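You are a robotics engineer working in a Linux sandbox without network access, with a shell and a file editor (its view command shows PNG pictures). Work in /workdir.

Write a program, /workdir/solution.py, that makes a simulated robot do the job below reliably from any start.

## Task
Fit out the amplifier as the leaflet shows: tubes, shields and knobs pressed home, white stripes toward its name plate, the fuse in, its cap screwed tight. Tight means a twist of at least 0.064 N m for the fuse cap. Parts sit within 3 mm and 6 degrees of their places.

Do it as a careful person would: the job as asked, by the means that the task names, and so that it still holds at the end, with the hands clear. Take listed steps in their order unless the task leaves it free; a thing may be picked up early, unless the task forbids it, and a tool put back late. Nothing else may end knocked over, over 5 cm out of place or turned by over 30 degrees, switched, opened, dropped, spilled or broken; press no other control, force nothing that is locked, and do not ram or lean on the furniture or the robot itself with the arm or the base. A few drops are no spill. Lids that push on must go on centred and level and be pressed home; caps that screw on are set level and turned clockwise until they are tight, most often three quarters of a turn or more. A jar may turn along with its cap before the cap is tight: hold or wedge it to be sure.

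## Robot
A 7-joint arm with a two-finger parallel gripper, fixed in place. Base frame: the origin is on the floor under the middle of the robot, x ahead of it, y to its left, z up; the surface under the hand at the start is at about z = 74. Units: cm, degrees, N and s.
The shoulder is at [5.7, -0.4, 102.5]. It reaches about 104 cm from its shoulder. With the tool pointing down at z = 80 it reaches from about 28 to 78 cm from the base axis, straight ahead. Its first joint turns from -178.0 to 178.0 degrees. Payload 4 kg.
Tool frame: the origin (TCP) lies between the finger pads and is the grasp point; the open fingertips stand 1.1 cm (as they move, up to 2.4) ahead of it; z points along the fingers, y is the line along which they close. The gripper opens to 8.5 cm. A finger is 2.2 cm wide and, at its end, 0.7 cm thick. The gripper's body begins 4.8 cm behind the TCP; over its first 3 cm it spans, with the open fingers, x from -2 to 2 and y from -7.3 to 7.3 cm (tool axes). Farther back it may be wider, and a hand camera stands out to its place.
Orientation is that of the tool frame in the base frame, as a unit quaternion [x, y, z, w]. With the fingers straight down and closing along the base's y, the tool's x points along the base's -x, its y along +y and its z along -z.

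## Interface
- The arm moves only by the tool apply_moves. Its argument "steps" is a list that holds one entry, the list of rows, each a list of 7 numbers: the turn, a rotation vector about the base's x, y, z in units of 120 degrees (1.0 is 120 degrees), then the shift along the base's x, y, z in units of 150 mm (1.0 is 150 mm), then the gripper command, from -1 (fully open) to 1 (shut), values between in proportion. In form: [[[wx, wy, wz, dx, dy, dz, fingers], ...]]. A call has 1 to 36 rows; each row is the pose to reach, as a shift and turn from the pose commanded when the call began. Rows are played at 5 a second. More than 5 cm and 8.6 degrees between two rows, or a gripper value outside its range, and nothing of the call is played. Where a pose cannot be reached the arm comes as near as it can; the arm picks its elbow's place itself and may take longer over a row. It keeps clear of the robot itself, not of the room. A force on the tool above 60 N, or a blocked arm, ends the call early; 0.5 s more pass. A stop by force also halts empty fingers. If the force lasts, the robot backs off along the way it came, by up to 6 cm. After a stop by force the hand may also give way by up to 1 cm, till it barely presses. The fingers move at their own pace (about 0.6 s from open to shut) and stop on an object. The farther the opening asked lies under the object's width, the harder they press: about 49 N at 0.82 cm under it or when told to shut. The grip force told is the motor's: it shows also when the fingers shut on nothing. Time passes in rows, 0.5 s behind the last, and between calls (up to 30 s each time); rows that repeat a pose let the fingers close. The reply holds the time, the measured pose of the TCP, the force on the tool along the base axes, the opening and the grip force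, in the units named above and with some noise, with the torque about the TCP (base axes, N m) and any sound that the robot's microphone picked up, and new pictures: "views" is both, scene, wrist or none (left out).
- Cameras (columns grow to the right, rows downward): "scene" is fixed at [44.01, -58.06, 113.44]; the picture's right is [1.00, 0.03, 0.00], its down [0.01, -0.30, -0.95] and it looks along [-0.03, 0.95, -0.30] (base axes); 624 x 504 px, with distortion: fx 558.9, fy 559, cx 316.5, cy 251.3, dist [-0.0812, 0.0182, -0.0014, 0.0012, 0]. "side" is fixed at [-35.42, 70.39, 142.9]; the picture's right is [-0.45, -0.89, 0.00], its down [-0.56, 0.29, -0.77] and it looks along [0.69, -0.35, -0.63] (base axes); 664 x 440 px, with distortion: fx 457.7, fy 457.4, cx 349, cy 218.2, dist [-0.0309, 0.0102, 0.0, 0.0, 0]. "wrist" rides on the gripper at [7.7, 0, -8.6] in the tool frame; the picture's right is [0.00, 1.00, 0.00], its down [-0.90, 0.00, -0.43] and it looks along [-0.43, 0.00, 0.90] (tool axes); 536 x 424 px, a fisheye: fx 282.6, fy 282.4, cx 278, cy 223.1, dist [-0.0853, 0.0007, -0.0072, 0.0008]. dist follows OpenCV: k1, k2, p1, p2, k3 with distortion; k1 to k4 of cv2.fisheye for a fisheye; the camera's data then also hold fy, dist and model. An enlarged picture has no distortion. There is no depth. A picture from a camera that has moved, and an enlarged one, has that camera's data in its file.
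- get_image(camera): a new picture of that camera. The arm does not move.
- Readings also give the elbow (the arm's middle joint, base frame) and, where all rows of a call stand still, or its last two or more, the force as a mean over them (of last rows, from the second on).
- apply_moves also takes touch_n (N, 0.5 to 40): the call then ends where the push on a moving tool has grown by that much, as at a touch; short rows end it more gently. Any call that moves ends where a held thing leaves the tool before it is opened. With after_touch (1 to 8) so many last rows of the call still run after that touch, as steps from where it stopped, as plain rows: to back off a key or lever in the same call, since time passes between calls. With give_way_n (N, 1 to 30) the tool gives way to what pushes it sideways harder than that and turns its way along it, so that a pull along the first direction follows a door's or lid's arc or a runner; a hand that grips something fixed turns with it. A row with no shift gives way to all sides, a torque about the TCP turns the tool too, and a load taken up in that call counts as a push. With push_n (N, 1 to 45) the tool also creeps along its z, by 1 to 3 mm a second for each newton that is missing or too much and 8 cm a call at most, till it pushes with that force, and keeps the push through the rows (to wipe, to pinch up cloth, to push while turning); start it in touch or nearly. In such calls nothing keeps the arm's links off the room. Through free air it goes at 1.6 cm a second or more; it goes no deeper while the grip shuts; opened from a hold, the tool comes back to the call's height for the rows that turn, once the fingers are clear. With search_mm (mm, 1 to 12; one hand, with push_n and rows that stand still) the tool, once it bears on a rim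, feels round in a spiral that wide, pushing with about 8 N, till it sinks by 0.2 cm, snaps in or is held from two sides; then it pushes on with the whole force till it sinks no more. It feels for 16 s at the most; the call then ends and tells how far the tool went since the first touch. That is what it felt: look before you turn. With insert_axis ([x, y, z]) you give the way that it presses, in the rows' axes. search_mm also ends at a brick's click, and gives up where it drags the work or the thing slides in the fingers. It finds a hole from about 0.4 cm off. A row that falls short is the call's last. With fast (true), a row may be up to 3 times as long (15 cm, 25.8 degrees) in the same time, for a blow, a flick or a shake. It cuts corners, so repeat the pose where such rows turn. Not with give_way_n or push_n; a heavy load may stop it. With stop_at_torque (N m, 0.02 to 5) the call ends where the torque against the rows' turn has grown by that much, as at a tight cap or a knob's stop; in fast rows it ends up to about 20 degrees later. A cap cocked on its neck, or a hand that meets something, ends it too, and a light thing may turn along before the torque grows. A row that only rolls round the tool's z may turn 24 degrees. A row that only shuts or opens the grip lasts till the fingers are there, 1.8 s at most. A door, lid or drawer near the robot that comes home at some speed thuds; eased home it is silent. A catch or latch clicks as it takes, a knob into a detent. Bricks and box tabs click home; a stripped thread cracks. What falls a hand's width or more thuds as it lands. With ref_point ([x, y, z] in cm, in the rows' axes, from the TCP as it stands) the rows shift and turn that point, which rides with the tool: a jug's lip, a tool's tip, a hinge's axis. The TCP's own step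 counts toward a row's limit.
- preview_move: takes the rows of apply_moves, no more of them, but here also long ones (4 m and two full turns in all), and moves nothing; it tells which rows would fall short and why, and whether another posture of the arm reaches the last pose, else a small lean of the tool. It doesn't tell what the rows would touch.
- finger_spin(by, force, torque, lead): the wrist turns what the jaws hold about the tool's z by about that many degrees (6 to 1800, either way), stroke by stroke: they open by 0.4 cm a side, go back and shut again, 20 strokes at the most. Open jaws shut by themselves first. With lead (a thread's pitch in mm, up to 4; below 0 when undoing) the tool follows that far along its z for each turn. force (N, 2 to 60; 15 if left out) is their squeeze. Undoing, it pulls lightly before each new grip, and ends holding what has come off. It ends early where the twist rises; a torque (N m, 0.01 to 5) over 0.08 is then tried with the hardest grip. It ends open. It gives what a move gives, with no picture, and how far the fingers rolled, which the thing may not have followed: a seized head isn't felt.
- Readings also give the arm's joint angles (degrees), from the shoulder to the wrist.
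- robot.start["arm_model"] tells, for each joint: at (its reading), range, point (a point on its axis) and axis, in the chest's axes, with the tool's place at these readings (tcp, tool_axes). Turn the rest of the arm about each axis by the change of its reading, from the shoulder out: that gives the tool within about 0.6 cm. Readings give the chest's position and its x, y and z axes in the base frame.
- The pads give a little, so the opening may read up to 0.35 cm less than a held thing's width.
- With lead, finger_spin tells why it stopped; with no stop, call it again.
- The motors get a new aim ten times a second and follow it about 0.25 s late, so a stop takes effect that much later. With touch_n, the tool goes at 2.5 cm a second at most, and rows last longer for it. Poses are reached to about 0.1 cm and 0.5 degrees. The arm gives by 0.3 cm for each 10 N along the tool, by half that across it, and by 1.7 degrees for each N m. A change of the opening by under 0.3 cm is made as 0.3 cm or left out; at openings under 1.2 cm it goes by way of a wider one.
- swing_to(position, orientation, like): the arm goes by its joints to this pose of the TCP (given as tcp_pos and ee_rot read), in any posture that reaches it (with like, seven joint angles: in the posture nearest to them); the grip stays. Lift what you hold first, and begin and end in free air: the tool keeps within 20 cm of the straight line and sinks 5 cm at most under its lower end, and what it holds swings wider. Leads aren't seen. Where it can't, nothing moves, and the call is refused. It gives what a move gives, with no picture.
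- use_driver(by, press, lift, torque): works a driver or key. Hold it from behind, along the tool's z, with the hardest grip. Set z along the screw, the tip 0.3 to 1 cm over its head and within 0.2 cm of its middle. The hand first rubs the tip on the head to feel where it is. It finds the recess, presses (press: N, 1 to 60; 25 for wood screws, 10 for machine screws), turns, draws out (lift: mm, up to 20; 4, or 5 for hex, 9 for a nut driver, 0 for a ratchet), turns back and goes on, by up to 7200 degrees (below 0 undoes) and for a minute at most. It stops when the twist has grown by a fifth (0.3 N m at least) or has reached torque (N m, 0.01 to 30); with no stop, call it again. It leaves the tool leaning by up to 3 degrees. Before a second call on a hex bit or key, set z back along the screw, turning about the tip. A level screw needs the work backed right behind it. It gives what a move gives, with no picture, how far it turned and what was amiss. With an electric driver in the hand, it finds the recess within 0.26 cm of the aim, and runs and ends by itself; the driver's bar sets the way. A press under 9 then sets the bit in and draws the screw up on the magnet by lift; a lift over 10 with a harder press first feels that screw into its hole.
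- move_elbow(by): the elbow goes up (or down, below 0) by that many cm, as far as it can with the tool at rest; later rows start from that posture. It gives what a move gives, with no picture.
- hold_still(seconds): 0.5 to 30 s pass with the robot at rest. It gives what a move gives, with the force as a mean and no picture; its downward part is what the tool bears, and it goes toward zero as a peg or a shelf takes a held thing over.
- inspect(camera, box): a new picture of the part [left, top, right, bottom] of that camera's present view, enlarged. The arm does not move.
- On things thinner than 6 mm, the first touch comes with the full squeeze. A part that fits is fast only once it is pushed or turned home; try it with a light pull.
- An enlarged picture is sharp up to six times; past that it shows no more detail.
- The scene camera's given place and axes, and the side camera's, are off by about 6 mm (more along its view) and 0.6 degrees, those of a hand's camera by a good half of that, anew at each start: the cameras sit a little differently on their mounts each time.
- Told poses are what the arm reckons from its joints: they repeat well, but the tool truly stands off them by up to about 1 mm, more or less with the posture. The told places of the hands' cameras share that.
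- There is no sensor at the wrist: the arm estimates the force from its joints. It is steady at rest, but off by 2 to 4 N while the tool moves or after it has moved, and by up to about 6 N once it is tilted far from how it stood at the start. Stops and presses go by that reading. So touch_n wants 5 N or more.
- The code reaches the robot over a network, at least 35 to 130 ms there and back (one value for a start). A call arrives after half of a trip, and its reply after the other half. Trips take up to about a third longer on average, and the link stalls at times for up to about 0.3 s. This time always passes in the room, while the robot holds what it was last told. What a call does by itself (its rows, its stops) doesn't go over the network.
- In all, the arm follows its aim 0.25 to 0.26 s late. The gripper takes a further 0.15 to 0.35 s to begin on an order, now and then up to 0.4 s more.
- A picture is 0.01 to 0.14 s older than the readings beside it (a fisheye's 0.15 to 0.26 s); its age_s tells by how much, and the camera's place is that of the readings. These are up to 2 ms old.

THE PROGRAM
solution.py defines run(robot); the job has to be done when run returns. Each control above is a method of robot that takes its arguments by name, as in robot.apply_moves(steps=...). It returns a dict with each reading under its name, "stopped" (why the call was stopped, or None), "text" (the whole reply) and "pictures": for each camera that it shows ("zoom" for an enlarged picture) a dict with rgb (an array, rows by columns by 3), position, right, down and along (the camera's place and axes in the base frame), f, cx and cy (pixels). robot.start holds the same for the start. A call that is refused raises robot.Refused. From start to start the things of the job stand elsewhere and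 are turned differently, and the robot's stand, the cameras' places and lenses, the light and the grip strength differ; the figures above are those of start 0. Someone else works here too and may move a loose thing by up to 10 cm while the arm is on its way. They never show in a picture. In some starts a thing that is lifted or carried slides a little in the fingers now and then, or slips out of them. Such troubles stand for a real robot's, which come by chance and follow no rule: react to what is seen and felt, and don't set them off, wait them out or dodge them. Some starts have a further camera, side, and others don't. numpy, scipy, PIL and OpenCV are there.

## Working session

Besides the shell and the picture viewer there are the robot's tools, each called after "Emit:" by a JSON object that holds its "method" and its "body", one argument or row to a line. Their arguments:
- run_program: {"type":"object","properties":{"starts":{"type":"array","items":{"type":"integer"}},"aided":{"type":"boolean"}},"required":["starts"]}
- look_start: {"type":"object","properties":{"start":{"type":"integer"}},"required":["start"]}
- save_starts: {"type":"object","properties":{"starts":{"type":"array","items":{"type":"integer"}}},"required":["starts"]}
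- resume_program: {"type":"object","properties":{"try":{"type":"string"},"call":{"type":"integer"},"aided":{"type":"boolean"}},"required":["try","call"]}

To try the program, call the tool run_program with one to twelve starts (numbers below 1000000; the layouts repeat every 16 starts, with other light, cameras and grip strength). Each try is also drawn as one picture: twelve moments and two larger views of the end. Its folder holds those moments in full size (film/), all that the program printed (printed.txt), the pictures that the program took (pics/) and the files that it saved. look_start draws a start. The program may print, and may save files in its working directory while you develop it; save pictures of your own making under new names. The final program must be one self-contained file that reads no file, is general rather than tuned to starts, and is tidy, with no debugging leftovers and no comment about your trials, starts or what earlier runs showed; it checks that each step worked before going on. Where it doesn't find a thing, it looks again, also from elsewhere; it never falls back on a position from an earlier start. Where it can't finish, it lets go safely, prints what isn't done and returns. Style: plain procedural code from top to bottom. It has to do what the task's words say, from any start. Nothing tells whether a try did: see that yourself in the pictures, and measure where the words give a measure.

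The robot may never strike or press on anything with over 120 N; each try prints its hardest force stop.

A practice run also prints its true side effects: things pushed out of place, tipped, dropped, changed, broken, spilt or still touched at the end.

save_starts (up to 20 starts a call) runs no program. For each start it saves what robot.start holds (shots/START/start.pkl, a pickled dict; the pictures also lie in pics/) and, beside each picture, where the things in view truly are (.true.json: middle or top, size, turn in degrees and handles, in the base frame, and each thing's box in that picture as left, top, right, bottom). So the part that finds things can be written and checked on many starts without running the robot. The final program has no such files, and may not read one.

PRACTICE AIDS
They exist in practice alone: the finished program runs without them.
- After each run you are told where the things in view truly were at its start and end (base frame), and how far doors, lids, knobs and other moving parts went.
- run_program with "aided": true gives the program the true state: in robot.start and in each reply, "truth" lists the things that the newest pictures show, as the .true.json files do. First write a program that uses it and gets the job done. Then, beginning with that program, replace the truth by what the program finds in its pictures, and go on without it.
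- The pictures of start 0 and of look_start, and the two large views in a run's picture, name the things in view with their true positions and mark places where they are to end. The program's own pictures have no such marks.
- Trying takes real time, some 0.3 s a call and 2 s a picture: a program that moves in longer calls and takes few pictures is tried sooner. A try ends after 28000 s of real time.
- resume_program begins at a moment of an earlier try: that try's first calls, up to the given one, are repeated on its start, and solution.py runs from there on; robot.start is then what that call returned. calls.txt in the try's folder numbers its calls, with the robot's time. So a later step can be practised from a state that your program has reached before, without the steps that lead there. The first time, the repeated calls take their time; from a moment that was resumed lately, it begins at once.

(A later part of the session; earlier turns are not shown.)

```bash
cd /workdir && cat src/00_head.py src/10_geometry.py src/20_kinematics.py src/30_shapes.py src/35_world.py
```

```text
"""Fits out the tube amplifier in the order of its leaflet.

The hand camera finds the amplifier and is calibrated on its sockets. Every part is found by fitting its
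outline to pictures, stood upright first if it lies, taken from above, measured in the hand, pressed or
screwed home, and checked in place. Lengths are in cm, angles in degrees, poses are 4 x 4 matrices.
"""
from contextlib import contextmanager, suppress
from types import SimpleNamespace

import cv2
import numpy as np
from scipy import ndimage
from scipy.optimize import least_squares
from scipy.spatial.transform import Rotation


class Trouble(Exception):
    """A step did not work out; the message says how."""


# ---------------------------------------------------------------- geometry

EX, EY, EZ = np.eye(3)


def unit(v):
    v = np.asarray(v, float)
    return v / np.maximum(np.linalg.norm(v, axis=-1, keepdims=True), 1e-12)


def pose(rotation=np.eye(3), position=(0, 0, 0)):
    """One 4 x 4 pose, or a stack of them."""
    rotation, position = np.asarray(rotation, float), np.asarray(position, float)
    result = np.zeros(np.broadcast_shapes(rotation.shape[:-2], position.shape[:-1]) + (4, 4))
    result[..., :3, :3], result[..., :3, 3], result[..., 3, 3] = rotation, position, 1
    return result


def shift(vector):
    return pose(position=vector)


def turn(axis, degrees=1.0):
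    """The pose that turns about an axis through the origin."""
    vector = np.asarray(axis, float) * np.radians(degrees)[..., None]
    return pose(Rotation.from_rotvec(vector.reshape(-1, 3)).as_matrix().reshape(vector.shape + (3,)))


def inverse(frame):
    rotation = np.swapaxes(frame[..., :3, :3], -1, -2)
    return pose(rotation, -(rotation @ frame[..., :3, 3:])[..., 0])


def place(frame, points):
    """Points of a frame (or of each frame of a stack) in its parent's axes."""
    points = np.asarray(points, float)
    if points.ndim == 1:
        return frame[..., :3, :3] @ points + frame[..., :3, 3]
    return points @ np.swapaxes(frame[..., :3, :3], -1, -2) + frame[..., None, :3, 3]


def twist(step):
    """The pose for a small step: three shifts in cm, then three turns in degrees."""
    return shift(step[:3]) @ turn(step[3:])


def turn_between(first, second):
    """The rotation vector in degrees that takes the first orientation to the second."""
    change = second[..., :3, :3] @ np.swapaxes(first[..., :3, :3], -1, -2)
    return Rotation.from_matrix(change.reshape(-1, 3, 3)).as_rotvec(degrees=True).reshape(change.shape[:-1])


def angle(first, second):
    return np.degrees(np.arccos(np.clip(np.sum(unit(first) * unit(second), axis=-1), -1, 1)))


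def bearing(vector):
    return np.degrees(np.arctan2(vector[..., 1], vector[..., 0]))


def wrapped(degrees):
    return (degrees + 180) % 360 - 180


def ring(degrees):
    """Level unit vectors with these bearings."""
    radians = np.radians(degrees)
    return np.stack([np.cos(radians), np.sin(radians), np.zeros_like(radians)], axis=-1)


def grid(*ranges):
    """All combinations of the given values, one to a row."""
    return np.stack(np.meshgrid(*ranges, indexing="ij"), axis=-1).reshape(-1, len(ranges)).astype(float)


def distance(first, second):
    return np.linalg.norm(first[..., :3, 3] - second[..., :3, 3], axis=-1)


def between(first, second, step=3.0, step_degrees=6.0):
    """Poses along the straight way from the first pose (left out) to the second."""
    rotation = turn_between(first, second)
    count = int(np.ceil(max(distance(first, second) / step, np.linalg.norm(rotation) / step_degrees, 1)))
    share = np.arange(1, count + 1)[:, None] / count
    return pose((turn(rotation * share) @ first)[:, :3, :3], first[:3, 3] + share * (second - first)[:3, 3])


# ---------------------------------------------------------------- the arm's joints

JOINT_MARGIN = np.array([10, 10, 10, 12, 12, 7, 14])
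# For each joint, the range that it works well in and how many degrees beyond it cost one unit.
# Past the first joint's range, the upper arm has to dodge the mast on the robot's stand.
EASY_JOINTS = np.array([[-120, 100, 6], [-90, 90, 30], [-60, 60, 30], [30, 150, 15], [-70, 70, 40], [25, 100, 11],
                        [-130, 130, 30]])
FINGERS_DOWN = turn(EY, 180)


def arm_chain(job, joints):
    """For a stack of joint angles: the tool's poses, and each joint's point and axis."""
    model = job.arm
    frame = np.tile(job.chest, (len(joints), 1, 1))
    points, axes = [], []
    for index, (point, axis) in enumerate(zip(model["point"], unit(model["axis"]))):
        points.append(place(frame, point))
        axes.append(frame[:, :3, :3] @ axis)
        frame = frame @ shift(point) @ turn(axis, joints[:, index] - model["at"][index]) @ shift(-point)
    return frame @ pose(model["tool_axes"].T, model["tcp"]), np.stack(points, 1), np.stack(axes, 1)


def solve_joints(job, targets, joints):
    """Joint angles near the given ones for each target pose, and whether they reach it well inside their ranges."""
    joints = np.array(np.broadcast_to(joints, (len(targets), 7)), float)
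    ease = np.array([1, 1, 0.25, 1, 1, 1, 1])
    for _ in range(16):
        tools, points, axes = arm_chain(job, joints)
        error = np.hstack([(targets - tools)[:, :3, 3] / 30, np.radians(turn_between(tools, targets))])
        jacobian = np.concatenate([np.cross(axes, tools[:, None, :3, 3] - points) / 30, axes], axis=2) * ease[:, None]
        normal = np.swapaxes(jacobian, 1, 2) @ jacobian + 0.002 * np.eye(6)
        step = np.degrees(jacobian @ np.linalg.solve(normal, error[..., None]))[..., 0] * ease
        joints = wrapped(joints + step * np.minimum(1, 35 / (np.abs(step).max(axis=1, keepdims=True) + 1e-9)))
    low, high = job.arm["range"].T
    inside = np.all((joints > low + JOINT_MARGIN) & (joints < high - JOINT_MARGIN), axis=1)
    return joints, inside & (np.abs(error).max(axis=1) < 0.004)


def postures(job, targets):
    """Elbow-up joint angles for each target pose, and a cost that is infinite out of reach."""
    wrists = place(targets, [0, 0, -31]) - job.shoulder
    joints = np.tile([0.0, 35, 0, 80, 0, 65, 0], (len(targets), 1))
    joints[:, 0] = bearing(wrists)
    tools = arm_chain(job, joints)[0]
    joints[:, 6] = -np.sum(turn_between(tools, targets) * tools[:, :3, 2], axis=1)
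    joints, reached = solve_joints(job, targets, joints)
    low, high, slack = EASY_JOINTS.T
    strain = np.sum(np.abs(joints - np.clip(joints, low, high)) / slack, axis=1)
    return joints, np.where(reached & (joints[:, 5] > 8) & (joints[:, 0] < 116), strain, np.inf)


# ---------------------------------------------------------------- the things and their sizes

# The amplifier's frame lies on the floor under the middle of the chassis; the name plate faces its -y.
TABLE_TOP, BOARD_TOP, BLOCK_TOP, RACK_TOP, CHASSIS_TOP = 74.0, 75.2, 76.4, 76.6, 80.2
SURFACES = [((-200, 200), (-200, 200), TABLE_TOP), ((-36, 36), (-14, 14), BOARD_TOP), ((30, 33), (-9, -6), BLOCK_TOP),
            ((-34.5, -22), (-11, 11), RACK_TOP), ((-17, 17), (-10, 10), CHASSIS_TOP)]
FURNITURE = [((-200, -54.5), (-200, -19.8), 89.5), ((-200, -60), (-8, 80), 112)]  # the cabinet and plant by the table
BIG_SOCKETS = [(x, 5.5, 81.4) for x in (-5.2, 0.0, 5.2)]
SMALL_SOCKETS = [(x, -1.8, 81.1) for x in (-5.5, 0.0, 5.5)]
FUSE_HOLDER = (-12.45, -5.0, 82.0)
SHAFTS = [(7.0, -7.2, 81.75), (13.5, -7.2, 81.75)]
BIG_HOLES = [(-31.5, y, RACK_TOP) for y in (-7.5, 0.0, 7.5)]
SMALL_HOLES = [(-24.5, y, RACK_TOP) for y in (-7.5, 0.0, 7.5)]
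FUSE_HOLES = [(31.5, -7.5, BLOCK_TOP)]
LEAFLET_FACE = np.array([[-21, 0, 74.4], [21, 0, 74.4], [21, 15, 100.4], [-21, 15, 100.4]])
BASKET_RIM = np.array([[-12.4, -15.4, 83], [12.4, -15.4, 83], [12.4, 15.4, 83], [-12.4, 15.4, 83]])


def round_shape(hull, rims, sides=None, opaque=None, paint=(), stripe=None, **more):
    """A thing that is round about its z axis, made of pieces (foot, head, radius at foot, radius at head).

    hull: the room it takes; rims: the circles (height, radius) that it shows; sides: the pieces whose sides
    show; opaque: the pieces that hide others; paint: pieces with their colour.
    """
    sides = sides or hull
    return SimpleNamespace(hull=hull, rims=np.array(rims), sides=sides, opaque=np.array(opaque or sides), paint=paint,
                           length=hull[-1][1], radius=max(max(piece[2:]) for piece in hull), stripe=stripe,
                           stripe_seen=False, **more)


def stripe_along(corners, width):
    """A stripe on a part's -y side through these corners (radius, height): its points, directions and normals."""
    corners = np.array([[0, -radius, height] for radius, height in corners])
    points = np.vstack([np.linspace(start, end, 13)[2:-2] for start, end in zip(corners, corners[1:])])
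    directions = np.repeat(unit(np.diff(corners, axis=0)), 9, axis=0)
    return SimpleNamespace(points=points, directions=directions, normals=np.cross(EX, directions), width=width)


def big_tube(length, upper_disc, shoulder, crown, colour):
    base, cone = (1.0, 2.98, 1.58, 1.58), (shoulder, crown, 1.57, 1.13)
    return round_shape(
        hull=[(0, 1.0, 0.98, 0.98), (1.0, shoulder + 0.3, 1.6, 1.6), (shoulder + 0.3, length, 1.3, 1.3)],
        rims=[(1.0, 1.58), (2.98, 1.58), (3.73, 1.355), (upper_disc, 1.355), (crown - 0.07, 1.1)],
        sides=[base, (3.5, shoulder, 1.58, 1.58), cone],
        opaque=[(0, 1.0, 0.9, 0.9), base, (3.65, 3.73, 1.35, 1.35), (3.73, upper_disc, 0.7, 0.7),
                (upper_disc - 0.08, upper_disc, 1.35, 1.35), (shoulder - 0.1, crown - 0.07, 1.45, 1.1)],
        paint=[(base, colour)], width=3.16, grip=(1.0, shoulder), holes=BIG_HOLES, sink=1.0, seat=80.4,
        stripe=stripe_along([(1.62, 1.1), (1.62, 2.88)], 0.4))


# A part's origin is the middle of its foot, and its stripe faces its -y. grip: between which
# heights it may be held; holes: where it can stand, sink: how deep; seat: its foot's height when it is home.
SHAPES = {
    "rectifier": big_tube(8.1, 6.8, 7.08, 7.82, "red"),
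    "power tube": big_tube(9.9, 7.59, 8.42, 9.52, "black"),
    "small tube": round_shape(
        hull=[(0, 0.7, 0.65, 0.65), (0.7, 5.6, 1.05, 1.05)],
        rims=[(0.7, 1.05), (1.1, 1.05), (1.85, 0.89), (4.0, 0.89), (4.68, 0.9), (5.36, 0.72)],
        sides=[(0.7, 4.68, 1.05, 1.05), (4.68, 5.36, 0.9, 0.72)],
        opaque=[(0, 0.7, 0.6, 0.6), (0.7, 1.1, 1.05, 1.05), (1.77, 1.85, 0.89, 0.89), (1.85, 4.0, 0.5, 0.5),
                (3.92, 4.0, 0.89, 0.89), (4.68, 5.36, 0.9, 0.72)],
        width=2.1, grip=(1.4, 4.7), holes=SMALL_HOLES, sink=0.7, seat=80.4),
    "shield": round_shape(
        hull=[(0, 6.4, 1.44, 1.44)], rims=[(0, 1.3), (0, 1.44), (1.1, 1.47), (6.4, 1.44), (6.4, 0.49)],
        paint=[((0, 6.4, 1.44, 1.44), "metal")], width=2.88, grip=(1.3, 6.4), holes=[], sink=0.0, seat=80.2),
    "fuse": round_shape(
        hull=[(0, 3.2, 0.315, 0.315)], rims=[(height, 0.315) for height in (0, 0.62, 2.58, 3.2)],
        sides=[(0, 3.2, 0.305, 0.305), (0.62, 2.58, 0.04, 0.04)], opaque=[(0, 0.62, 0.31, 0.31), (2.58, 3.2, 0.31, 0.31)],
        width=0.63, grip=(0.0, 3.2), holes=FUSE_HOLES, sink=1.2, seat=80.2),
    "fuse cap": round_shape(
        hull=[(0, 1.15, 1.15, 1.15), (1.15, 3.0, 1.19, 1.19)], rims=[(0, 0.81), (0, 1.15), (2.96, 1.14), (3.0, 0.825)],
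        opaque=[(0, 2.96, 1.15, 1.15)],
        paint=[((0, 3.0, 1.15, 1.15), "black"), ((3.0, 3.01, 0.8, 0.0), "yellow"), ((-0.01, 0, 0.0, 1.1), "black")],
        width=2.36, grip=(0.2, 3.0), holes=[], sink=0.0, seat=80.8),
    "knob": round_shape(
        hull=[(0, 0.42, 1.24, 1.24), (0.42, 1.83, 1.06, 1.05)], rims=[(0, 0.33), (0, 1.24), (0.42, 1.24), (1.83, 1.03)],
        paint=[((0.42, 1.83, 1.06, 1.05), "black"), ((1.83, 1.84, 1.0, 0.1), "black"), ((-0.01, 0, 0.1, 1.2), "black")],
        width=2.12, grip=(0.5, 1.8), holes=[], sink=0.0, seat=80.5,
        stripe=stripe_along([(1.09, 0.42), (1.09, 1.86), (0.08, 1.86)], 0.24)),
}

# Fittings have their origin at their top.
BIG_SOCKET = round_shape(hull=[(-1.2, 0, 1.653, 1.653)], rims=[(0, 1.653), (0, 1.06)])
SMALL_SOCKET = round_shape(hull=[(-0.9, 0, 1.223, 1.223)], rims=[(0, 1.223), (0, 0.73)])
HOLDER = round_shape(hull=[(-1.8, -1.45, 1.1, 1.1), (-1.45, 0, 0.68, 0.68)], rims=[(-1.8, 1.1), (-1.45, 1.1), (0, 0.68), (0, 0.46)])
SHAFT = round_shape(hull=[(-1.55, -1.35, 0.6, 0.6), (-1.35, 0, 0.3, 0.3)], rims=[(-1.35, 0.295)], sides=[(-1.35, -0.25, 0.295, 0.295)])
FITTINGS = ([(BIG_SOCKET, spot) for spot in BIG_SOCKETS] + [(SMALL_SOCKET, spot) for spot in SMALL_SOCKETS]
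            + [(HOLDER, FUSE_HOLDER)] + [(SHAFT, spot) for spot in SHAFTS])

# The leaflet's steps: the kind of part and the fitting that it goes to.
STEPS = ([("rectifier", FITTINGS[0])] + [("power tube", fitting) for fitting in FITTINGS[1:3]]
         + [(kind, fitting) for kind in ("small tube", "shield") for fitting in FITTINGS[3:6]]
         + [("fuse", FITTINGS[6]), ("fuse cap", FITTINGS[6])] + [("knob", fitting) for fitting in FITTINGS[7:]])
CAP_TRAVEL, CAP_PITCH, CAP_TORQUE = 0.45, 1.5, 0.15  # cm of thread, mm a turn, N m
DOWN = 0.48  # a part that stands higher than this over its seat is stuck on a rim
WORK_AREA = ((-53.5, -20.5), (54.0, 25.0))
CLEAR_MATCH, SURE_MATCH, FAINT_MATCH = 0.5, 0.38, 0.25

# The hand camera's place on the tool, as its readings give it.
CAMERA_MOUNT = pose(np.array([[0, 1, 0], [-0.9026, 0, -0.4305], [-0.4305, 0, 0.9026]]).T, (7.7, 0, -8.63))
FULL_OPENING = 8.5


# ---------------------------------------------------------------- obstacles

def box(frame, *spans):
    """An obstacle (pose of its middle, half sizes, whether it is round) from its spans along x, y and z."""
    low, high = np.sort(np.array(spans, float)).T
    return frame @ shift((low + high) / 2), (high - low) / 2, False


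def drum(frame, radius, heights):
    return box(frame, (-radius, radius), (-radius, radius), heights)[:2] + (True,)


def hull_drums(shape, frame):
    return [drum(frame, max(lower, upper), (foot, head)) for foot, head, lower, upper in shape.hull]


def fixed_things(job):
    found = [box(job.amp, xs, ys, (0, top)) for xs, ys, top in SURFACES + FURNITURE] + job.bystanders
    for side in (-1, 1):
        found.append(box(job.amp, (9.3 * side, 16.1 * side), (3.7, 7.7), (CHASSIS_TOP, 87.2)))
        found.append(box(job.amp, (9.8 * side, 15.6 * side), (2.2, 9.2), (CHASSIS_TOP, 86.8)))
    for shape, spot in FITTINGS:
        found += hull_drums(shape, job.amp @ shift(spot))
    return found


def obstacles(job, without=()):
    """All that is known to be in the room, apart from the given parts and the one in the hand."""
    column = [drum(shift(place(job.chest, job.arm["point"][0]) * [1, 1, 0]), 9.0, (0, 110))]
    found = column if job.amp is None else column + fixed_things(job)
    for part in job.parts:
        if part is not job.held and not any(part is other for other in without):
            found += hull_drums(part.shape, part.pose)
    return found


def clearance(things, points, margins=0.0, cap=3.0):
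    """For each row of points (rows x points x 3), the least room left between its points and the things."""
    flat = points.reshape(-1, 3).astype(np.float32)
    margins = np.broadcast_to(margins, points.shape[:-1]).ravel()
    room = np.full(len(flat), cap, np.float32)
    for frame, half, is_round in things:
        extent = np.abs(frame[:3, :3]) @ half + cap
        near = np.flatnonzero(flat[:, 2] - margins < frame[2, 3] + extent[2])
        for axis in (0, 1):
            near = near[np.abs(flat[near, axis] - frame[axis, 3]) - margins[near] < extent[axis]]
        local = np.abs(place(inverse(frame), flat[near]))
        if is_round:
            local, half = np.column_stack([np.hypot(local[:, 0], local[:, 1]), local[:, 2]]), half[1:]
        beyond = local - half
        gap = np.linalg.norm(np.maximum(beyond, 0), axis=1) + np.minimum(beyond.max(axis=1), 0)
        room[near] = np.minimum(room[near], gap - margins[near])
    return room.reshape(points.shape[:-1]).min(axis=-1)


def ray_spans(things, starts, rays, shrink=0.0):
    """Where each ray enters and leaves each thing, in lengths of the ray (things x rays); a miss leaves first."""
    frames = inverse(np.array([thing[0] for thing in things]))
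    half = np.array([thing[1] for thing in things])[:, None] - shrink
    is_round = np.array([thing[2] for thing in things])
    starts = place(frames, np.broadcast_to(starts, rays.shape))
    rays = rays @ np.swapaxes(frames[:, :3, :3], 1, 2) + 1e-9
    middle, reach = -starts / rays, half / np.abs(rays)
    flat_starts, flat_rays = starts[is_round, :, :2], rays[is_round, :, :2]
    pace = np.sum(flat_rays ** 2, axis=-1)
    closest = -np.sum(flat_starts * flat_rays, axis=-1) / pace
    inside = (half[is_round, :, 0] ** 2 - np.sum((flat_starts + closest[..., None] * flat_rays) ** 2, axis=-1)) / pace
    middle[is_round, :, :2] = closest[..., None]
    reach[is_round, :, :2] = (np.sign(inside) * np.sqrt(np.abs(inside)))[..., None]
    return (middle - reach).max(axis=-1), (middle + reach).min(axis=-1)


def out_of_sight(things, points, eye):
    hidden = []
    for batch in np.array_split(points, len(points) // 2000 + 1):
        enter, leave = ray_spans(things, batch, eye - batch, shrink=0.06)
        hidden.append(np.any((enter < leave) & (leave > 0) & (enter < 1), axis=0))
    return np.concatenate(hidden)


def surface_height(job, points):
    """The height of the surface under each point."""
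    x, y, _ = np.moveaxis(place(inverse(job.amp), points), -1, 0)
    height = np.zeros(x.shape)
    for (left, right), (front, back), top in SURFACES:
        height[(x > left) & (x < right) & (y > front) & (y < back)] = top
    return height


def fingertip_reach(opening):
    """How far the fingertips stand ahead of the TCP at this opening."""
    return np.sqrt(5.75 ** 2 - (opening / 2 - 0.57) ** 2) - 3.3


def hand_boxes(opening, tool=np.eye(4)):
    """The fingers from their tips back (four boxes each), then the palm and what is mounted on the hand."""
    tip, inner = fingertip_reach(opening), opening / 2
    found = []
    for width, outer, heights in ((1.1, inner + 0.75, (tip - 0.8, tip)), (1.1, inner + 1.35, (tip - 4.2, tip - 0.7)),
                                  (1.5, inner + 3.2, (tip - 5.6, tip - 4.1)), (1.95, inner / 2 + 5.3, (-8.6, tip - 5.6))):
        found += [box(tool, (-width, width), (side * inner, side * outer), heights) for side in (-1, 1)]
    return found + [box(tool, (-2, 2), (-2, 2), (-9, -4.8)), box(tool, (-5.3, -3), (-1.7, 1.7), (-11.8, -8.1)),
                    box(tool, (6.5, 9.8), (-1.3, 1.3), (-14.1, -8.3)), box(tool, (3, 7.8), (-4.5, 4.5), (-16.4, -14.1))]


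def fingertips(opening):
    """The corners of the fingers' ends in the tool's frame."""
    return np.vstack([place(frame, grid(*[[-1, 1]] * 3) * half) for frame, half, _ in hand_boxes(opening)[:2]])


def hand_points(opening):
    """Points all over the hand and wrist in the tool's frame, and the room that each needs."""
    points, margins = [], []
    for index, (frame, half, _) in enumerate(hand_boxes(opening)):
        spacing, margin = (0.56, 0.0) if index < 2 else (0.85, 0.1) if index < 4 else (1.5, 0.35) if index < 9 else (1.7, 0.7)
        lattice = grid(*[np.linspace(-1, 1, int(np.ceil(2 * size / spacing)) + 1) for size in half])
        lattice = lattice[np.abs(lattice).max(axis=1) == 1]
        points.append(place(frame, lattice * half))
        margins.append(np.full(len(lattice), margin))
    points.append(np.outer([-11.5, -14, -17, -20, -24, -28, -31], EZ))
    margins.append([4.6, 4.6, 4.8, 5.0, 5.5, 6.0, 7.0])
    return np.vstack(points), np.concatenate(margins)


def hull_points(shape):
    """Points all over a part, in its own frame."""
    return np.vstack([ring(np.arange(0, 360, 30)) * max(lower, upper) + height * EZ
                      for foot, head, lower, upper in shape.hull
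                      for height in np.linspace(foot, head, int(head - foot) + 2)])


def hand_clearance(job, tools, opening, things):
    """The room round the hand, with the part that it holds, at each of the tool's poses."""
    points, margins = hand_points(opening)
    if job.held:
        carried = place(job.in_hand, hull_points(job.held.shape))
        points, margins = np.vstack([points, carried]), np.concatenate([margins, np.zeros(len(carried))])
    return clearance(things + job.unexplored, place(tools, points), margins)
```

```bash
cd /workdir && cat src/40_motion.py src/50_vision.py
```

```text
# ---------------------------------------------------------------- moving

def tool_pose(job):
    return pose(Rotation.from_quat(job.reading["ee_rot"]).as_matrix(), job.reading["tcp_pos"])


@contextmanager
def attempt(job):
    """Lets the work go on after a step that fails, and keeps in mind whether it did."""
    try:
        yield
        job.troubled = False
    except (Trouble, job.robot.Refused) as trouble:
        print(f"Setback: {trouble}.")
        log(job, "TROUBLE", trouble)
        job.troubled = True


def lose(job, part, point, message):
    """Strikes the part from the list, to be sought again round the point."""
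    job.parts = [other for other in job.parts if other is not part]
    job.losses.append((part.kind, point))
    job.held, job.lost_near = None, point
    raise Trouble(message)


def note(job, reading, aim=None):
    """Keeps a reading, its sounds, and the pose that the arm now aims at: where it stands, unless it got to the given one."""
    job.reading, job.at_rest = reading, False
    job.heard += "".join(line for line in reading["text"].splitlines() if line.startswith("heard"))
    tool = tool_pose(job)
    arrived = (aim is not None and not reading["stopped"] and distance(aim, tool) < 0.25
               and np.linalg.norm(turn_between(aim, tool)) < 1.2)
    job.aim = aim if arrived else tool
    log(job, "text", reading["text"].splitlines()[10:]) if job.held and (reading["stopped"] and "as much as" not in reading["stopped"] or "thud" in reading["text"]) else None
    if job.held and reading["finger_gap"] < 0.4 * job.held.shape.width:
        lose(job, job.held, tool[:3, 3], f"the {job.held.kind} slipped out of the fingers")
    return arrived


def rest(job):
    """Lets the arm come to rest, if it has just moved."""
    if not job.at_rest:
        note(job, job.robot.hold_still(seconds=0.6), job.aim)
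        job.aim, job.at_rest = job.aim if distance(job.aim, tool_pose(job)) < 0.13 else tool_pose(job), True


def play(job, poses, opening=None, **options):
    """Moves the tool through the poses, one to a row; tells whether it got to the last."""
    job.opening = job.opening if opening is None else opening
    fingers = float(np.clip(1 - 2 * job.opening / FULL_OPENING, -1, 1))
    while len(poses):
        count = min(36, int(np.argmax(np.append(np.linalg.norm(turn_between(job.aim, poses), axis=1) > 110, True))))
        now, poses = poses[:count], poses[count:]
        rows = np.column_stack([turn_between(job.aim, now) / 120, (now - job.aim)[:, :3, 3] / 15, np.full(count, fingers)])
        reading = job.robot.apply_moves(steps=[rows.tolist()], views="none", **options)
        if not note(job, reading, now[-1]):
            return False
    return True


def glide(job, *targets, step=3.5, **options):
    """Moves the tool along straight lines through the targets."""
    corners = [job.aim, *targets]
    return play(job, np.concatenate([between(first, second, step, 2.2 * step)
                                     for first, second in zip(corners, corners[1:])]), **options)


def set_fingers(job, opening):
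    if opening != job.opening:
        play(job, job.aim[None], opening)


def push(job, force, rows, **options):
    """Pushes straight down with this force for so many rows."""
    play(job, np.array([job.aim] * rows), push_n=force, insert_axis=[0, 0, -1], **options)
    job.aim = tool_pose(job)


def swing(job, target, joints):
    """Goes to the target by the arm's joints, in two halves if the whole is refused."""
    quaternion = Rotation.from_matrix(target[:3, :3]).as_quat()
    try:
        return note(job, job.robot.swing_to(position=target[:3, 3].tolist(), orientation=quaternion.tolist(),
                                            like=joints.tolist()), target)
    except job.robot.Refused:
        start = np.array(job.reading["joint angles"])
        if np.abs(joints - start).max() < 30:
            return glide(job, target)
        halfway = (start + joints) / 2
        return swing(job, arm_chain(job, halfway[None])[0][0], halfway) and swing(job, target, joints)


def raised(job, tool, joints, height):
    """The pose that much higher, drawn toward the robot as far as its reach needs, with its joint angles."""
    inward = unit((job.shoulder - tool[:3, 3]) * [1, 1, 0])
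    poses = shift(height * (EZ + np.outer([0, 0.3, 0.6, 1.0], inward))) @ tool
    solved, reached = solve_joints(job, poses, joints)
    return (poses[np.argmax(reached)], solved[np.argmax(reached)]) if reached.any() else (tool, joints)


def plan_way(job, target, joints):
    """The lowest way to the target with room all along it: straight up, across, and straight down.

    Returns the two upper corners and the joint angles to swing to between them (None: go straight), or None.
    """
    things, opening = obstacles(job), job.reading["finger_gap"]
    strays = [box(np.eye(4), (-200, 200), (-200, 200), (0, BOARD_TOP + 2.6))] if distance(job.aim, target) > 4 else []
    start = np.array(job.reading["joint angles"])
    ends = hand_clearance(job, np.array([job.aim, target]), opening, things)
    best = (-np.inf, None)
    for level in sorted({min(job.aim[2, 3], target[2, 3]), max(job.aim[2, 3], target[2, 3]), *range(84, 116, 4)}):
        if level < min(job.aim[2, 3], target[2, 3]):
            continue
        first, first_joints = raised(job, job.aim, start, max(level - job.aim[2, 3], 0))
        last, last_joints = raised(job, target, joints, max(level - target[2, 3], 0))
        change = np.abs(last_joints - first_joints).max()
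        straight = change < 35 and abs(first_joints[2]) < 20
        if straight:
            across = between(first, last, 1.5, 4)
        else:
            across = arm_chain(job, np.linspace(first_joints, last_joints, int(change / 2.5) + 2))[0]
        legs = [between(job.aim, first, 1.0), across, between(last, target, 1.0)]
        wanted = [min(1.0, ends[0] - 0.1), min(1.0, *ends) - 0.1 if straight else 1.8, min(1.0, ends[1] - 0.1)]
        spare = min(hand_clearance(job, leg, opening, things + strays * (leg is across)).min() - room
                    for leg, room in zip(legs, wanted))
        if spare > best[0]:
            best = (spare, (first, last, None if straight else last_joints))
        if spare >= 0:
            break
    return best[1] if best[0] > -0.7 else None


def aloft(job, heading):
    """A pose high over the table, near the robot."""
    return shift(job.shoulder * [1, 1, 0] + 42 * ring(heading) + 108 * EZ) @ turn(EZ, heading + 180) @ FINGERS_DOWN


def travel(job, target, detour=True):
    """Takes the tool to the target, clear of all that is known."""
    joints, strain = postures(job, target[None])
    for _ in range(3 if np.isfinite(strain[0]) else 0):
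        way = plan_way(job, target, joints[0])
        if way is None and detour:
            travel(job, aloft(job, bearing(job.aim[:3, 3])), detour=False)
            way, detour = plan_way(job, target, joints[0]), False
        if way is None:
            break
        first, last, swing_joints = way
        if swing_joints is None:
            arrived = glide(job, *[corner for corner in (first, last)
                                   if min(distance(corner, job.aim), distance(corner, target)) > 0.01], target)
        else:
            arrived = ((distance(job.aim, first) < 0.01 or glide(job, first)) and swing(job, last, swing_joints)
                       and (distance(last, target) < 0.01 or glide(job, target)))
        if arrived:
            return
        log(job, "short", np.round(distance(job.aim, target), 2), np.round(turn_between(job.aim, target), 1), job.reading["text"].splitlines()[-1])
        if job.reading["stopped"]:
            raise Trouble(f"the arm stopped on its way ({job.reading['stopped']})")
    job.refused.append(target)
    raise Trouble("the hand found no way to a pose")


# ---------------------------------------------------------------- pictures

def told_pose(job, picture):
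    """The hand camera's pose as the picture tells it, less its mean offset from what the tool's readings give."""
    axes = Rotation.from_matrix(np.array([picture[name] for name in ("right", "down", "along")]).T).as_matrix()
    told, expected = pose(axes, picture["position"]), tool_pose(job) @ CAMERA_MOUNT
    job.offsets.append([*(expected - told)[:3, 3], *turn_between(told, expected)])
    offset = np.mean(job.offsets, axis=0)
    return shift(told[:3, 3] + offset[:3]) @ turn(offset[3:]) @ pose(axes)


def read_picture(job, picture):
    """A picture of the hand camera with its told pose and its edge field."""
    rgb = picture["rgb"].astype(np.float32)
    tone = cv2.GaussianBlur(np.sqrt(rgb + 8), (0, 0), 1.25)
    detail = 1.5 * (tone - cv2.GaussianBlur(tone, (0, 0), 3.0))
    across, down = (cv2.Sobel(detail, cv2.CV_32F, *order, scale=1 / 8) for order in ((1, 0), (0, 1)))
    power = np.sum(across ** 2 + down ** 2, axis=2)
    faint = max(2.4 * np.sqrt(np.percentile(power, 35)), 0.045)
    field = np.dstack([np.sum(across ** 2 - down ** 2, axis=2), 2 * np.sum(across * down, axis=2)])
    return SimpleNamespace(rgb=rgb, tone=tone, faint=faint, fields={0: field / (power + faint ** 2)[..., None]},
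                           told=told_pose(job, picture), opening=job.reading["finger_gap"],
                           focus=np.array([picture["f"], picture.get("fy", picture["f"])]),
                           centre=np.array([picture["cx"], picture["cy"]]), fisheye=picture.get("dist"))


def camera_pose(job, shot):
    return shot.told @ job.camera_error


def shot_tool(shot):
    """Where the tool stood when the picture was taken."""
    return shot.told @ inverse(CAMERA_MOUNT)


def project(shot, points):
    """Pixels of points given in the camera's axes."""
    if shot.fisheye is None:
        return points[..., :2] / np.maximum(points[..., 2:], 0.1) * shot.focus + shot.centre
    slant = np.arctan2(np.linalg.norm(points[..., :2], axis=-1), points[..., 2])
    bent = slant * np.polyval([*shot.fisheye[::-1], 1], slant ** 2)
    return unit(points[..., :2]) * bent[..., None] * shot.focus + shot.centre


def sample(image, pixels):
    """The image's values at these pixels (any array of them); zero outside it."""
    flat = np.ascontiguousarray(pixels, np.float32).reshape(-1, 2)
    padded = np.zeros((len(flat) // 1024 + 1, 1024, 2), np.float32)
    padded.reshape(-1, 2)[:len(flat)] = flat
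    values = cv2.remap(image, padded, None, cv2.INTER_LINEAR)
    return values.reshape((-1,) + image.shape[2:])[:len(flat)].reshape(pixels.shape[:-1] + image.shape[2:])


def in_picture(shot, pixels, border=3):
    return np.all((pixels > border) & (pixels < np.array(shot.rgb.shape[1::-1]) - 1 - border), axis=-1)


def snap(job, point, size):
    """An enlarged picture of the hand camera that shows a ball of this radius round the point."""
    rest(job)
    local = place(inverse(job.aim @ CAMERA_MOUNT @ job.camera_error), point)
    rim = local + size * unit(np.cross(local, ring(np.arange(0, 360, 45))))
    pixels = project(job.lens, rim)
    middle, half = (pixels.max(0) + pixels.min(0)) / 2, np.maximum(np.ptp(pixels, axis=0) / 2, 42)
    limit = np.array(job.lens.rgb.shape[1::-1])
    corners = np.concatenate([np.clip(middle - half, 0, limit - 40), np.clip(middle + half, 40, limit)])
    reply = job.robot.inspect(camera="wrist", box=[int(round(value)) for value in corners])
    watch(job, reply)
    return read_picture(job, reply["pictures"]["zoom"])


def view_candidates(job, point, reach):
    """Tool poses that have the point in the free part of the hand camera's view, and the ways to their cameras."""
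    outward = bearing(point - job.shoulder)
    leans = np.vstack([[0, 0], grid(outward + np.arange(0, 360, 60), [16, 32])])
    tools = (turn(ring(leans[:, 0] + 90), -leans[:, 1])[:, None]
             @ turn(EZ, outward + 180 + np.arange(-150, 151, 30)) @ FINGERS_DOWN).reshape(-1, 4, 4)
    tools = np.concatenate([tools, pose(job.aim[:3, :3])[None]])
    sights = unit(np.array([[0, -0.1, 1], [0, -0.45, 1], [-0.38, -0.25, 1], [0.38, -0.25, 1]]))
    tools, sights = np.repeat(tools, len(sights), axis=0), np.tile(sights, (len(tools), 1))
    cameras = tools @ CAMERA_MOUNT
    ways = -(cameras[:, :3, :3] @ sights[..., None])[..., 0]
    return shift(point + reach * ways - cameras[:, :3, 3]) @ tools, ways


def look_at(job, point, size, reach, wanted=EZ, earlier=(), without=(), eagerness=1.0):
    """Goes where the hand camera sees the point, from near the wanted side and not as in the earlier shots."""
    tools, ways = view_candidates(job, point, reach)
    joints, cost = postures(job, tools)
    cost = cost + eagerness * angle(ways, wanted) / 20 + np.abs(joints - job.reading["joint angles"]).max(axis=1) / 70
    for shot in earlier:
        cost += np.maximum(34 - angle(ways, shot.told[:3, 3] - point), 0) / 4
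    things, screens = obstacles(job), obstacles(job, without)
    probes = point + np.vstack([[0, 0, 0.3], ring(np.arange(0, 360, 60)) * min(0.4 * size, 1.5) + 0.3 * EZ])
    order = np.argsort(cost)[:min(np.isfinite(cost).sum(), 200)]
    cost[order] += [6 * out_of_sight(screens, probes, point + reach * way).mean() for way in ways[order]]
    for index in order[np.argsort(cost[order])]:
        if (hand_clearance(job, tools[index:index + 1], job.reading["finger_gap"], things)[0] > 2.0
                and plan_way(job, tools[index], joints[index])):
            travel(job, tools[index])
            return snap(job, point, size)
    if reach > 44:
        raise Trouble("no place to look from")
    travel(job, aloft(job, bearing(job.aim[:3, 3])))
    return look_at(job, point, size, reach + 6, wanted, earlier, without, eagerness)


# ---------------------------------------------------------------- fitting outlines to pictures

def self_hidden(shape, points, eye):
    """Which points the shape's own opaque pieces hide from the eye, all in the shape's frame."""
    foot, head, lower, upper = shape.opaque.T[:, :, None]
    rays = eye - points
    ends = (np.stack([foot + 0.01, head - 0.01]) - points[:, 2]) / (rays[:, 2] + 1e-9)
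    enter, leave = np.maximum(ends.min(axis=0), 0), np.minimum(ends.max(axis=0), 1)
    closest = -np.sum(points[:, :2] * rays[:, :2], axis=1) / (np.sum(rays[:, :2] ** 2, axis=1) + 1e-9)
    spots = points + np.stack([enter, leave, np.clip(closest, enter, leave)])[..., None] * rays
    radius = lower + (upper - lower) * (spots[..., 2] - foot) / (head - foot)
    return np.any((enter < leave) & (np.hypot(spots[..., 0], spots[..., 1]) < radius - 0.02), axis=(0, 1))


def round_outline(shape, eye, spacing):
    """Points on the edges that a round shape shows to the eye, and the edges' directions there."""
    points, directions = [], []
    for height, radius in shape.rims:
        spokes = ring(np.linspace(0, 360, int(2 * np.pi * radius / spacing) + 4, endpoint=False))
        points.append(spokes * radius + height * EZ)
        directions.append(spokes[:, [1, 0, 2]] * [-1, 1, 0])
    for foot, head, lower, upper in shape.sides:
        taper = (upper - lower) / (head - foot)
        cosine = (lower + taper * (eye[2] - foot)) / max(np.hypot(eye[0], eye[1]), 1e-6)
        if abs(cosine) < 1:
            count = int((head - foot) * np.hypot(*unit(eye - foot * EZ)[:2]) / spacing) + 1
            heights = foot + (np.arange(count)[:, None] + 0.5) / count * (head - foot)
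            for spoke in ring(bearing(eye) + np.degrees(np.arccos(cosine)) * np.array([-1, 1])):
                points.append(spoke * (lower + taper * (heights - foot)) + heights * EZ)
                directions.append(np.tile(unit(spoke * taper + EZ), (count, 1)))
    if shape.stripe_seen:
        facing = np.sum(shape.stripe.normals * unit(eye - shape.stripe.points), axis=1) > 0.25
        points += [shape.stripe.points[facing] + side * shape.stripe.width * EX for side in (-0.5, 0.5)]
        directions += [shape.stripe.directions[facing]] * 2
    points, directions = np.vstack(points), np.vstack(directions)
    shown = ~self_hidden(shape, points, eye)
    return points[shown], directions[shown]


def polygon_outline(corners, spacing):
    """Points along the sides of a closed polygon, and the sides' directions."""
    points, directions = [], []
    for start, end in zip(corners, np.roll(corners, -1, axis=0)):
        count = int(np.linalg.norm(end - start) / spacing) + 1
        points.append(start + (np.arange(count)[:, None] + 0.5) / count * (end - start))
        directions.append(np.tile(unit(end - start), (count, 1)))
    return np.vstack(points), np.vstack(directions)


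def in_view(job, shot, points, screens, border=3):
    """Which points of the room lie in the picture, hidden neither by the screens nor by the fingers."""
    camera = camera_pose(job, shot)
    shown = in_picture(shot, project(shot, place(inverse(camera), points)), border)
    if shown.any():
        fingers = hand_boxes(shot.opening, shot_tool(shot))[:9]
        fingers = [(frame, half + 0.1, is_round) for frame, half, is_round in fingers]
        shown[shown] = ~out_of_sight([*screens, *fingers], points[shown], camera[:3, 3])
    return shown


def drawn(shot, points, directions):
    """Pixels and edge normals of outline points given in the camera's axes."""
    pixels = project(shot, points)
    along = unit(project(shot, points + 0.01 * directions) - pixels)
    return pixels, along[..., ::-1] * [1, -1]


def edge_match(shot, pixels, normals, blur=0):
    """From -1 to 1 for each pixel: how clearly an edge with that normal passes within about blur pixels."""
    if blur not in shot.fields:
        shot.fields[blur] = cv2.GaussianBlur(shot.fields[0], (0, 0), blur)
    field = sample(shot.fields[blur], pixels)
    return field[..., 0] * (normals[..., 0] ** 2 - normals[..., 1] ** 2) + field[..., 1] * 2 * normals.prod(axis=-1)


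def nearest_edges(shot, pixels, normals, width):
    """How far along each normal the most likely edge lies, within width pixels, and how clear it is."""
    steps = np.arange(-width - 1, width + 2)
    lines = pixels[:, None] + steps[:, None] * normals[:, None]
    sideways = 1.5 * normals[:, None, ::-1] * [1, -1]
    profile = sum(sample(shot.tone, lines + side * sideways) for side in (-1, 0, 1)) / 3
    slope = np.linalg.norm(profile[:, 2:] - profile[:, :-2], axis=2) / 2
    before, here, after = slope[:, :-2], slope[:, 1:-1], slope[:, 2:]
    clear = here ** 2 / (here ** 2 + shot.faint ** 2) * (here >= before) * (here >= after)
    clear *= in_picture(shot, lines[:, :1]) & in_picture(shot, lines[:, -1:])
    best = (np.arange(len(pixels)), np.argmax(clear * here ** 0.3 * np.exp(-(steps[2:-2] / width) ** 2), axis=1))
    between_pixels = 0.5 * (before - after)[best] / np.minimum((before + after - 2 * here)[best], -1e-6)
    return steps[2:-2][best[1]] + np.clip(between_pixels, -1, 1), clear[best]


def fit_outline(shots, outline, placing, spread, reaches, first=0.0):
    """Finds the values that lay a model's outline on the pictures' edges.

    placing(values) gives the model's pose in each shot's camera, outline(shot, pose) its visible edge points;
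    spread is how far each value is expected to stray from zero, reaches how far to seek edges, round by round.
    """
    spread = np.asarray(spread, float)
    values = np.zeros(len(spread)) + first
    for reach in reaches:
        frames = placing(values)
        nudged = np.array([placing(values + 0.001 * row) for row in np.eye(len(spread))])
        slopes, gaps, weights = [], [], []
        for index, (shot, frame) in enumerate(zip(shots, frames)):
            points, directions = outline(shot, frame)
            if len(points) < 5:
                continue
            seen = place(frame, points)
            scale = shot.focus[0] / np.median(seen[:, 2])
            pixels, normals = drawn(shot, seen, directions @ frame[:3, :3].T)
            offsets, clear = nearest_edges(shot, pixels, normals, max(3, int(reach * scale)))
            moved = project(shot, place(nudged[:, index], points)) - pixels
            slopes.append(np.sum(moved * normals, axis=2).T / 0.001 / scale)
            gaps.append(offsets / scale)
            weights.append(clear)
        if not slopes:
            break
        slopes, gaps, weights = np.vstack(slopes), np.concatenate(gaps), np.concatenate(weights)
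        step = np.zeros(len(spread))
        for tolerance in reach * np.array([1.0, 0.6, 0.4, 0.3, 0.25]):
            trust = weights / (1 + ((gaps - slopes @ step) / tolerance) ** 2) ** 2 / (0.03 + 0.5 * reach) ** 2
            step = np.linalg.solve(slopes.T @ (trust[:, None] * slopes) + np.diag(spread ** -2),
                                   slopes.T @ (trust * gaps) - values / spread ** 2)
        values = values + step
    return values


def best_slide(shot, outline, frame, span):
    """The shift across the view, up to span each way, that lays the outline best on the picture's edges."""
    points, directions = outline(shot, frame)
    if len(points) < 5:
        return np.zeros(3)
    seen = place(frame, points)
    pixels, normals = drawn(shot, seen, directions @ frame[:3, :3].T)
    scale = shot.focus[0] / np.median(seen[:, 2])
    slides = grid(*[np.linspace(-span, span, 2 * int(span * scale / 3) + 3)] * 2)
    matches = edge_match(shot, pixels + scale * slides[:, None], normals, blur=1.5).mean(axis=1)
    return shot.told[:3, :3] @ np.append(slides[np.argmax(matches)], 0)


def outline_matches(shots, outline, frames):
    """The edge match of each visible outline point, for the model at these poses in the shots' cameras."""
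    matches = [np.zeros(0)]
    for shot, frame in zip(shots, frames):
        points, directions = outline(shot, frame)
        if len(points):
            matches.append(edge_match(shot, *drawn(shot, place(frame, points), directions @ frame[:3, :3].T)))
    return np.concatenate(matches)


def visible_outline(job, edges, screens):
    """An outline for fit_outline from edges(eye), without what is hidden or outside the picture."""
    def outline(shot, frame):
        points, directions = edges(inverse(frame)[:3, 3])
        shown = in_view(job, shot, place(camera_pose(job, shot) @ frame, points), screens)
        return points[shown], directions[shown]
    return outline


def in_cameras(job, shots, frame):
    return np.array([inverse(camera_pose(job, shot)) @ frame for shot in shots])
```

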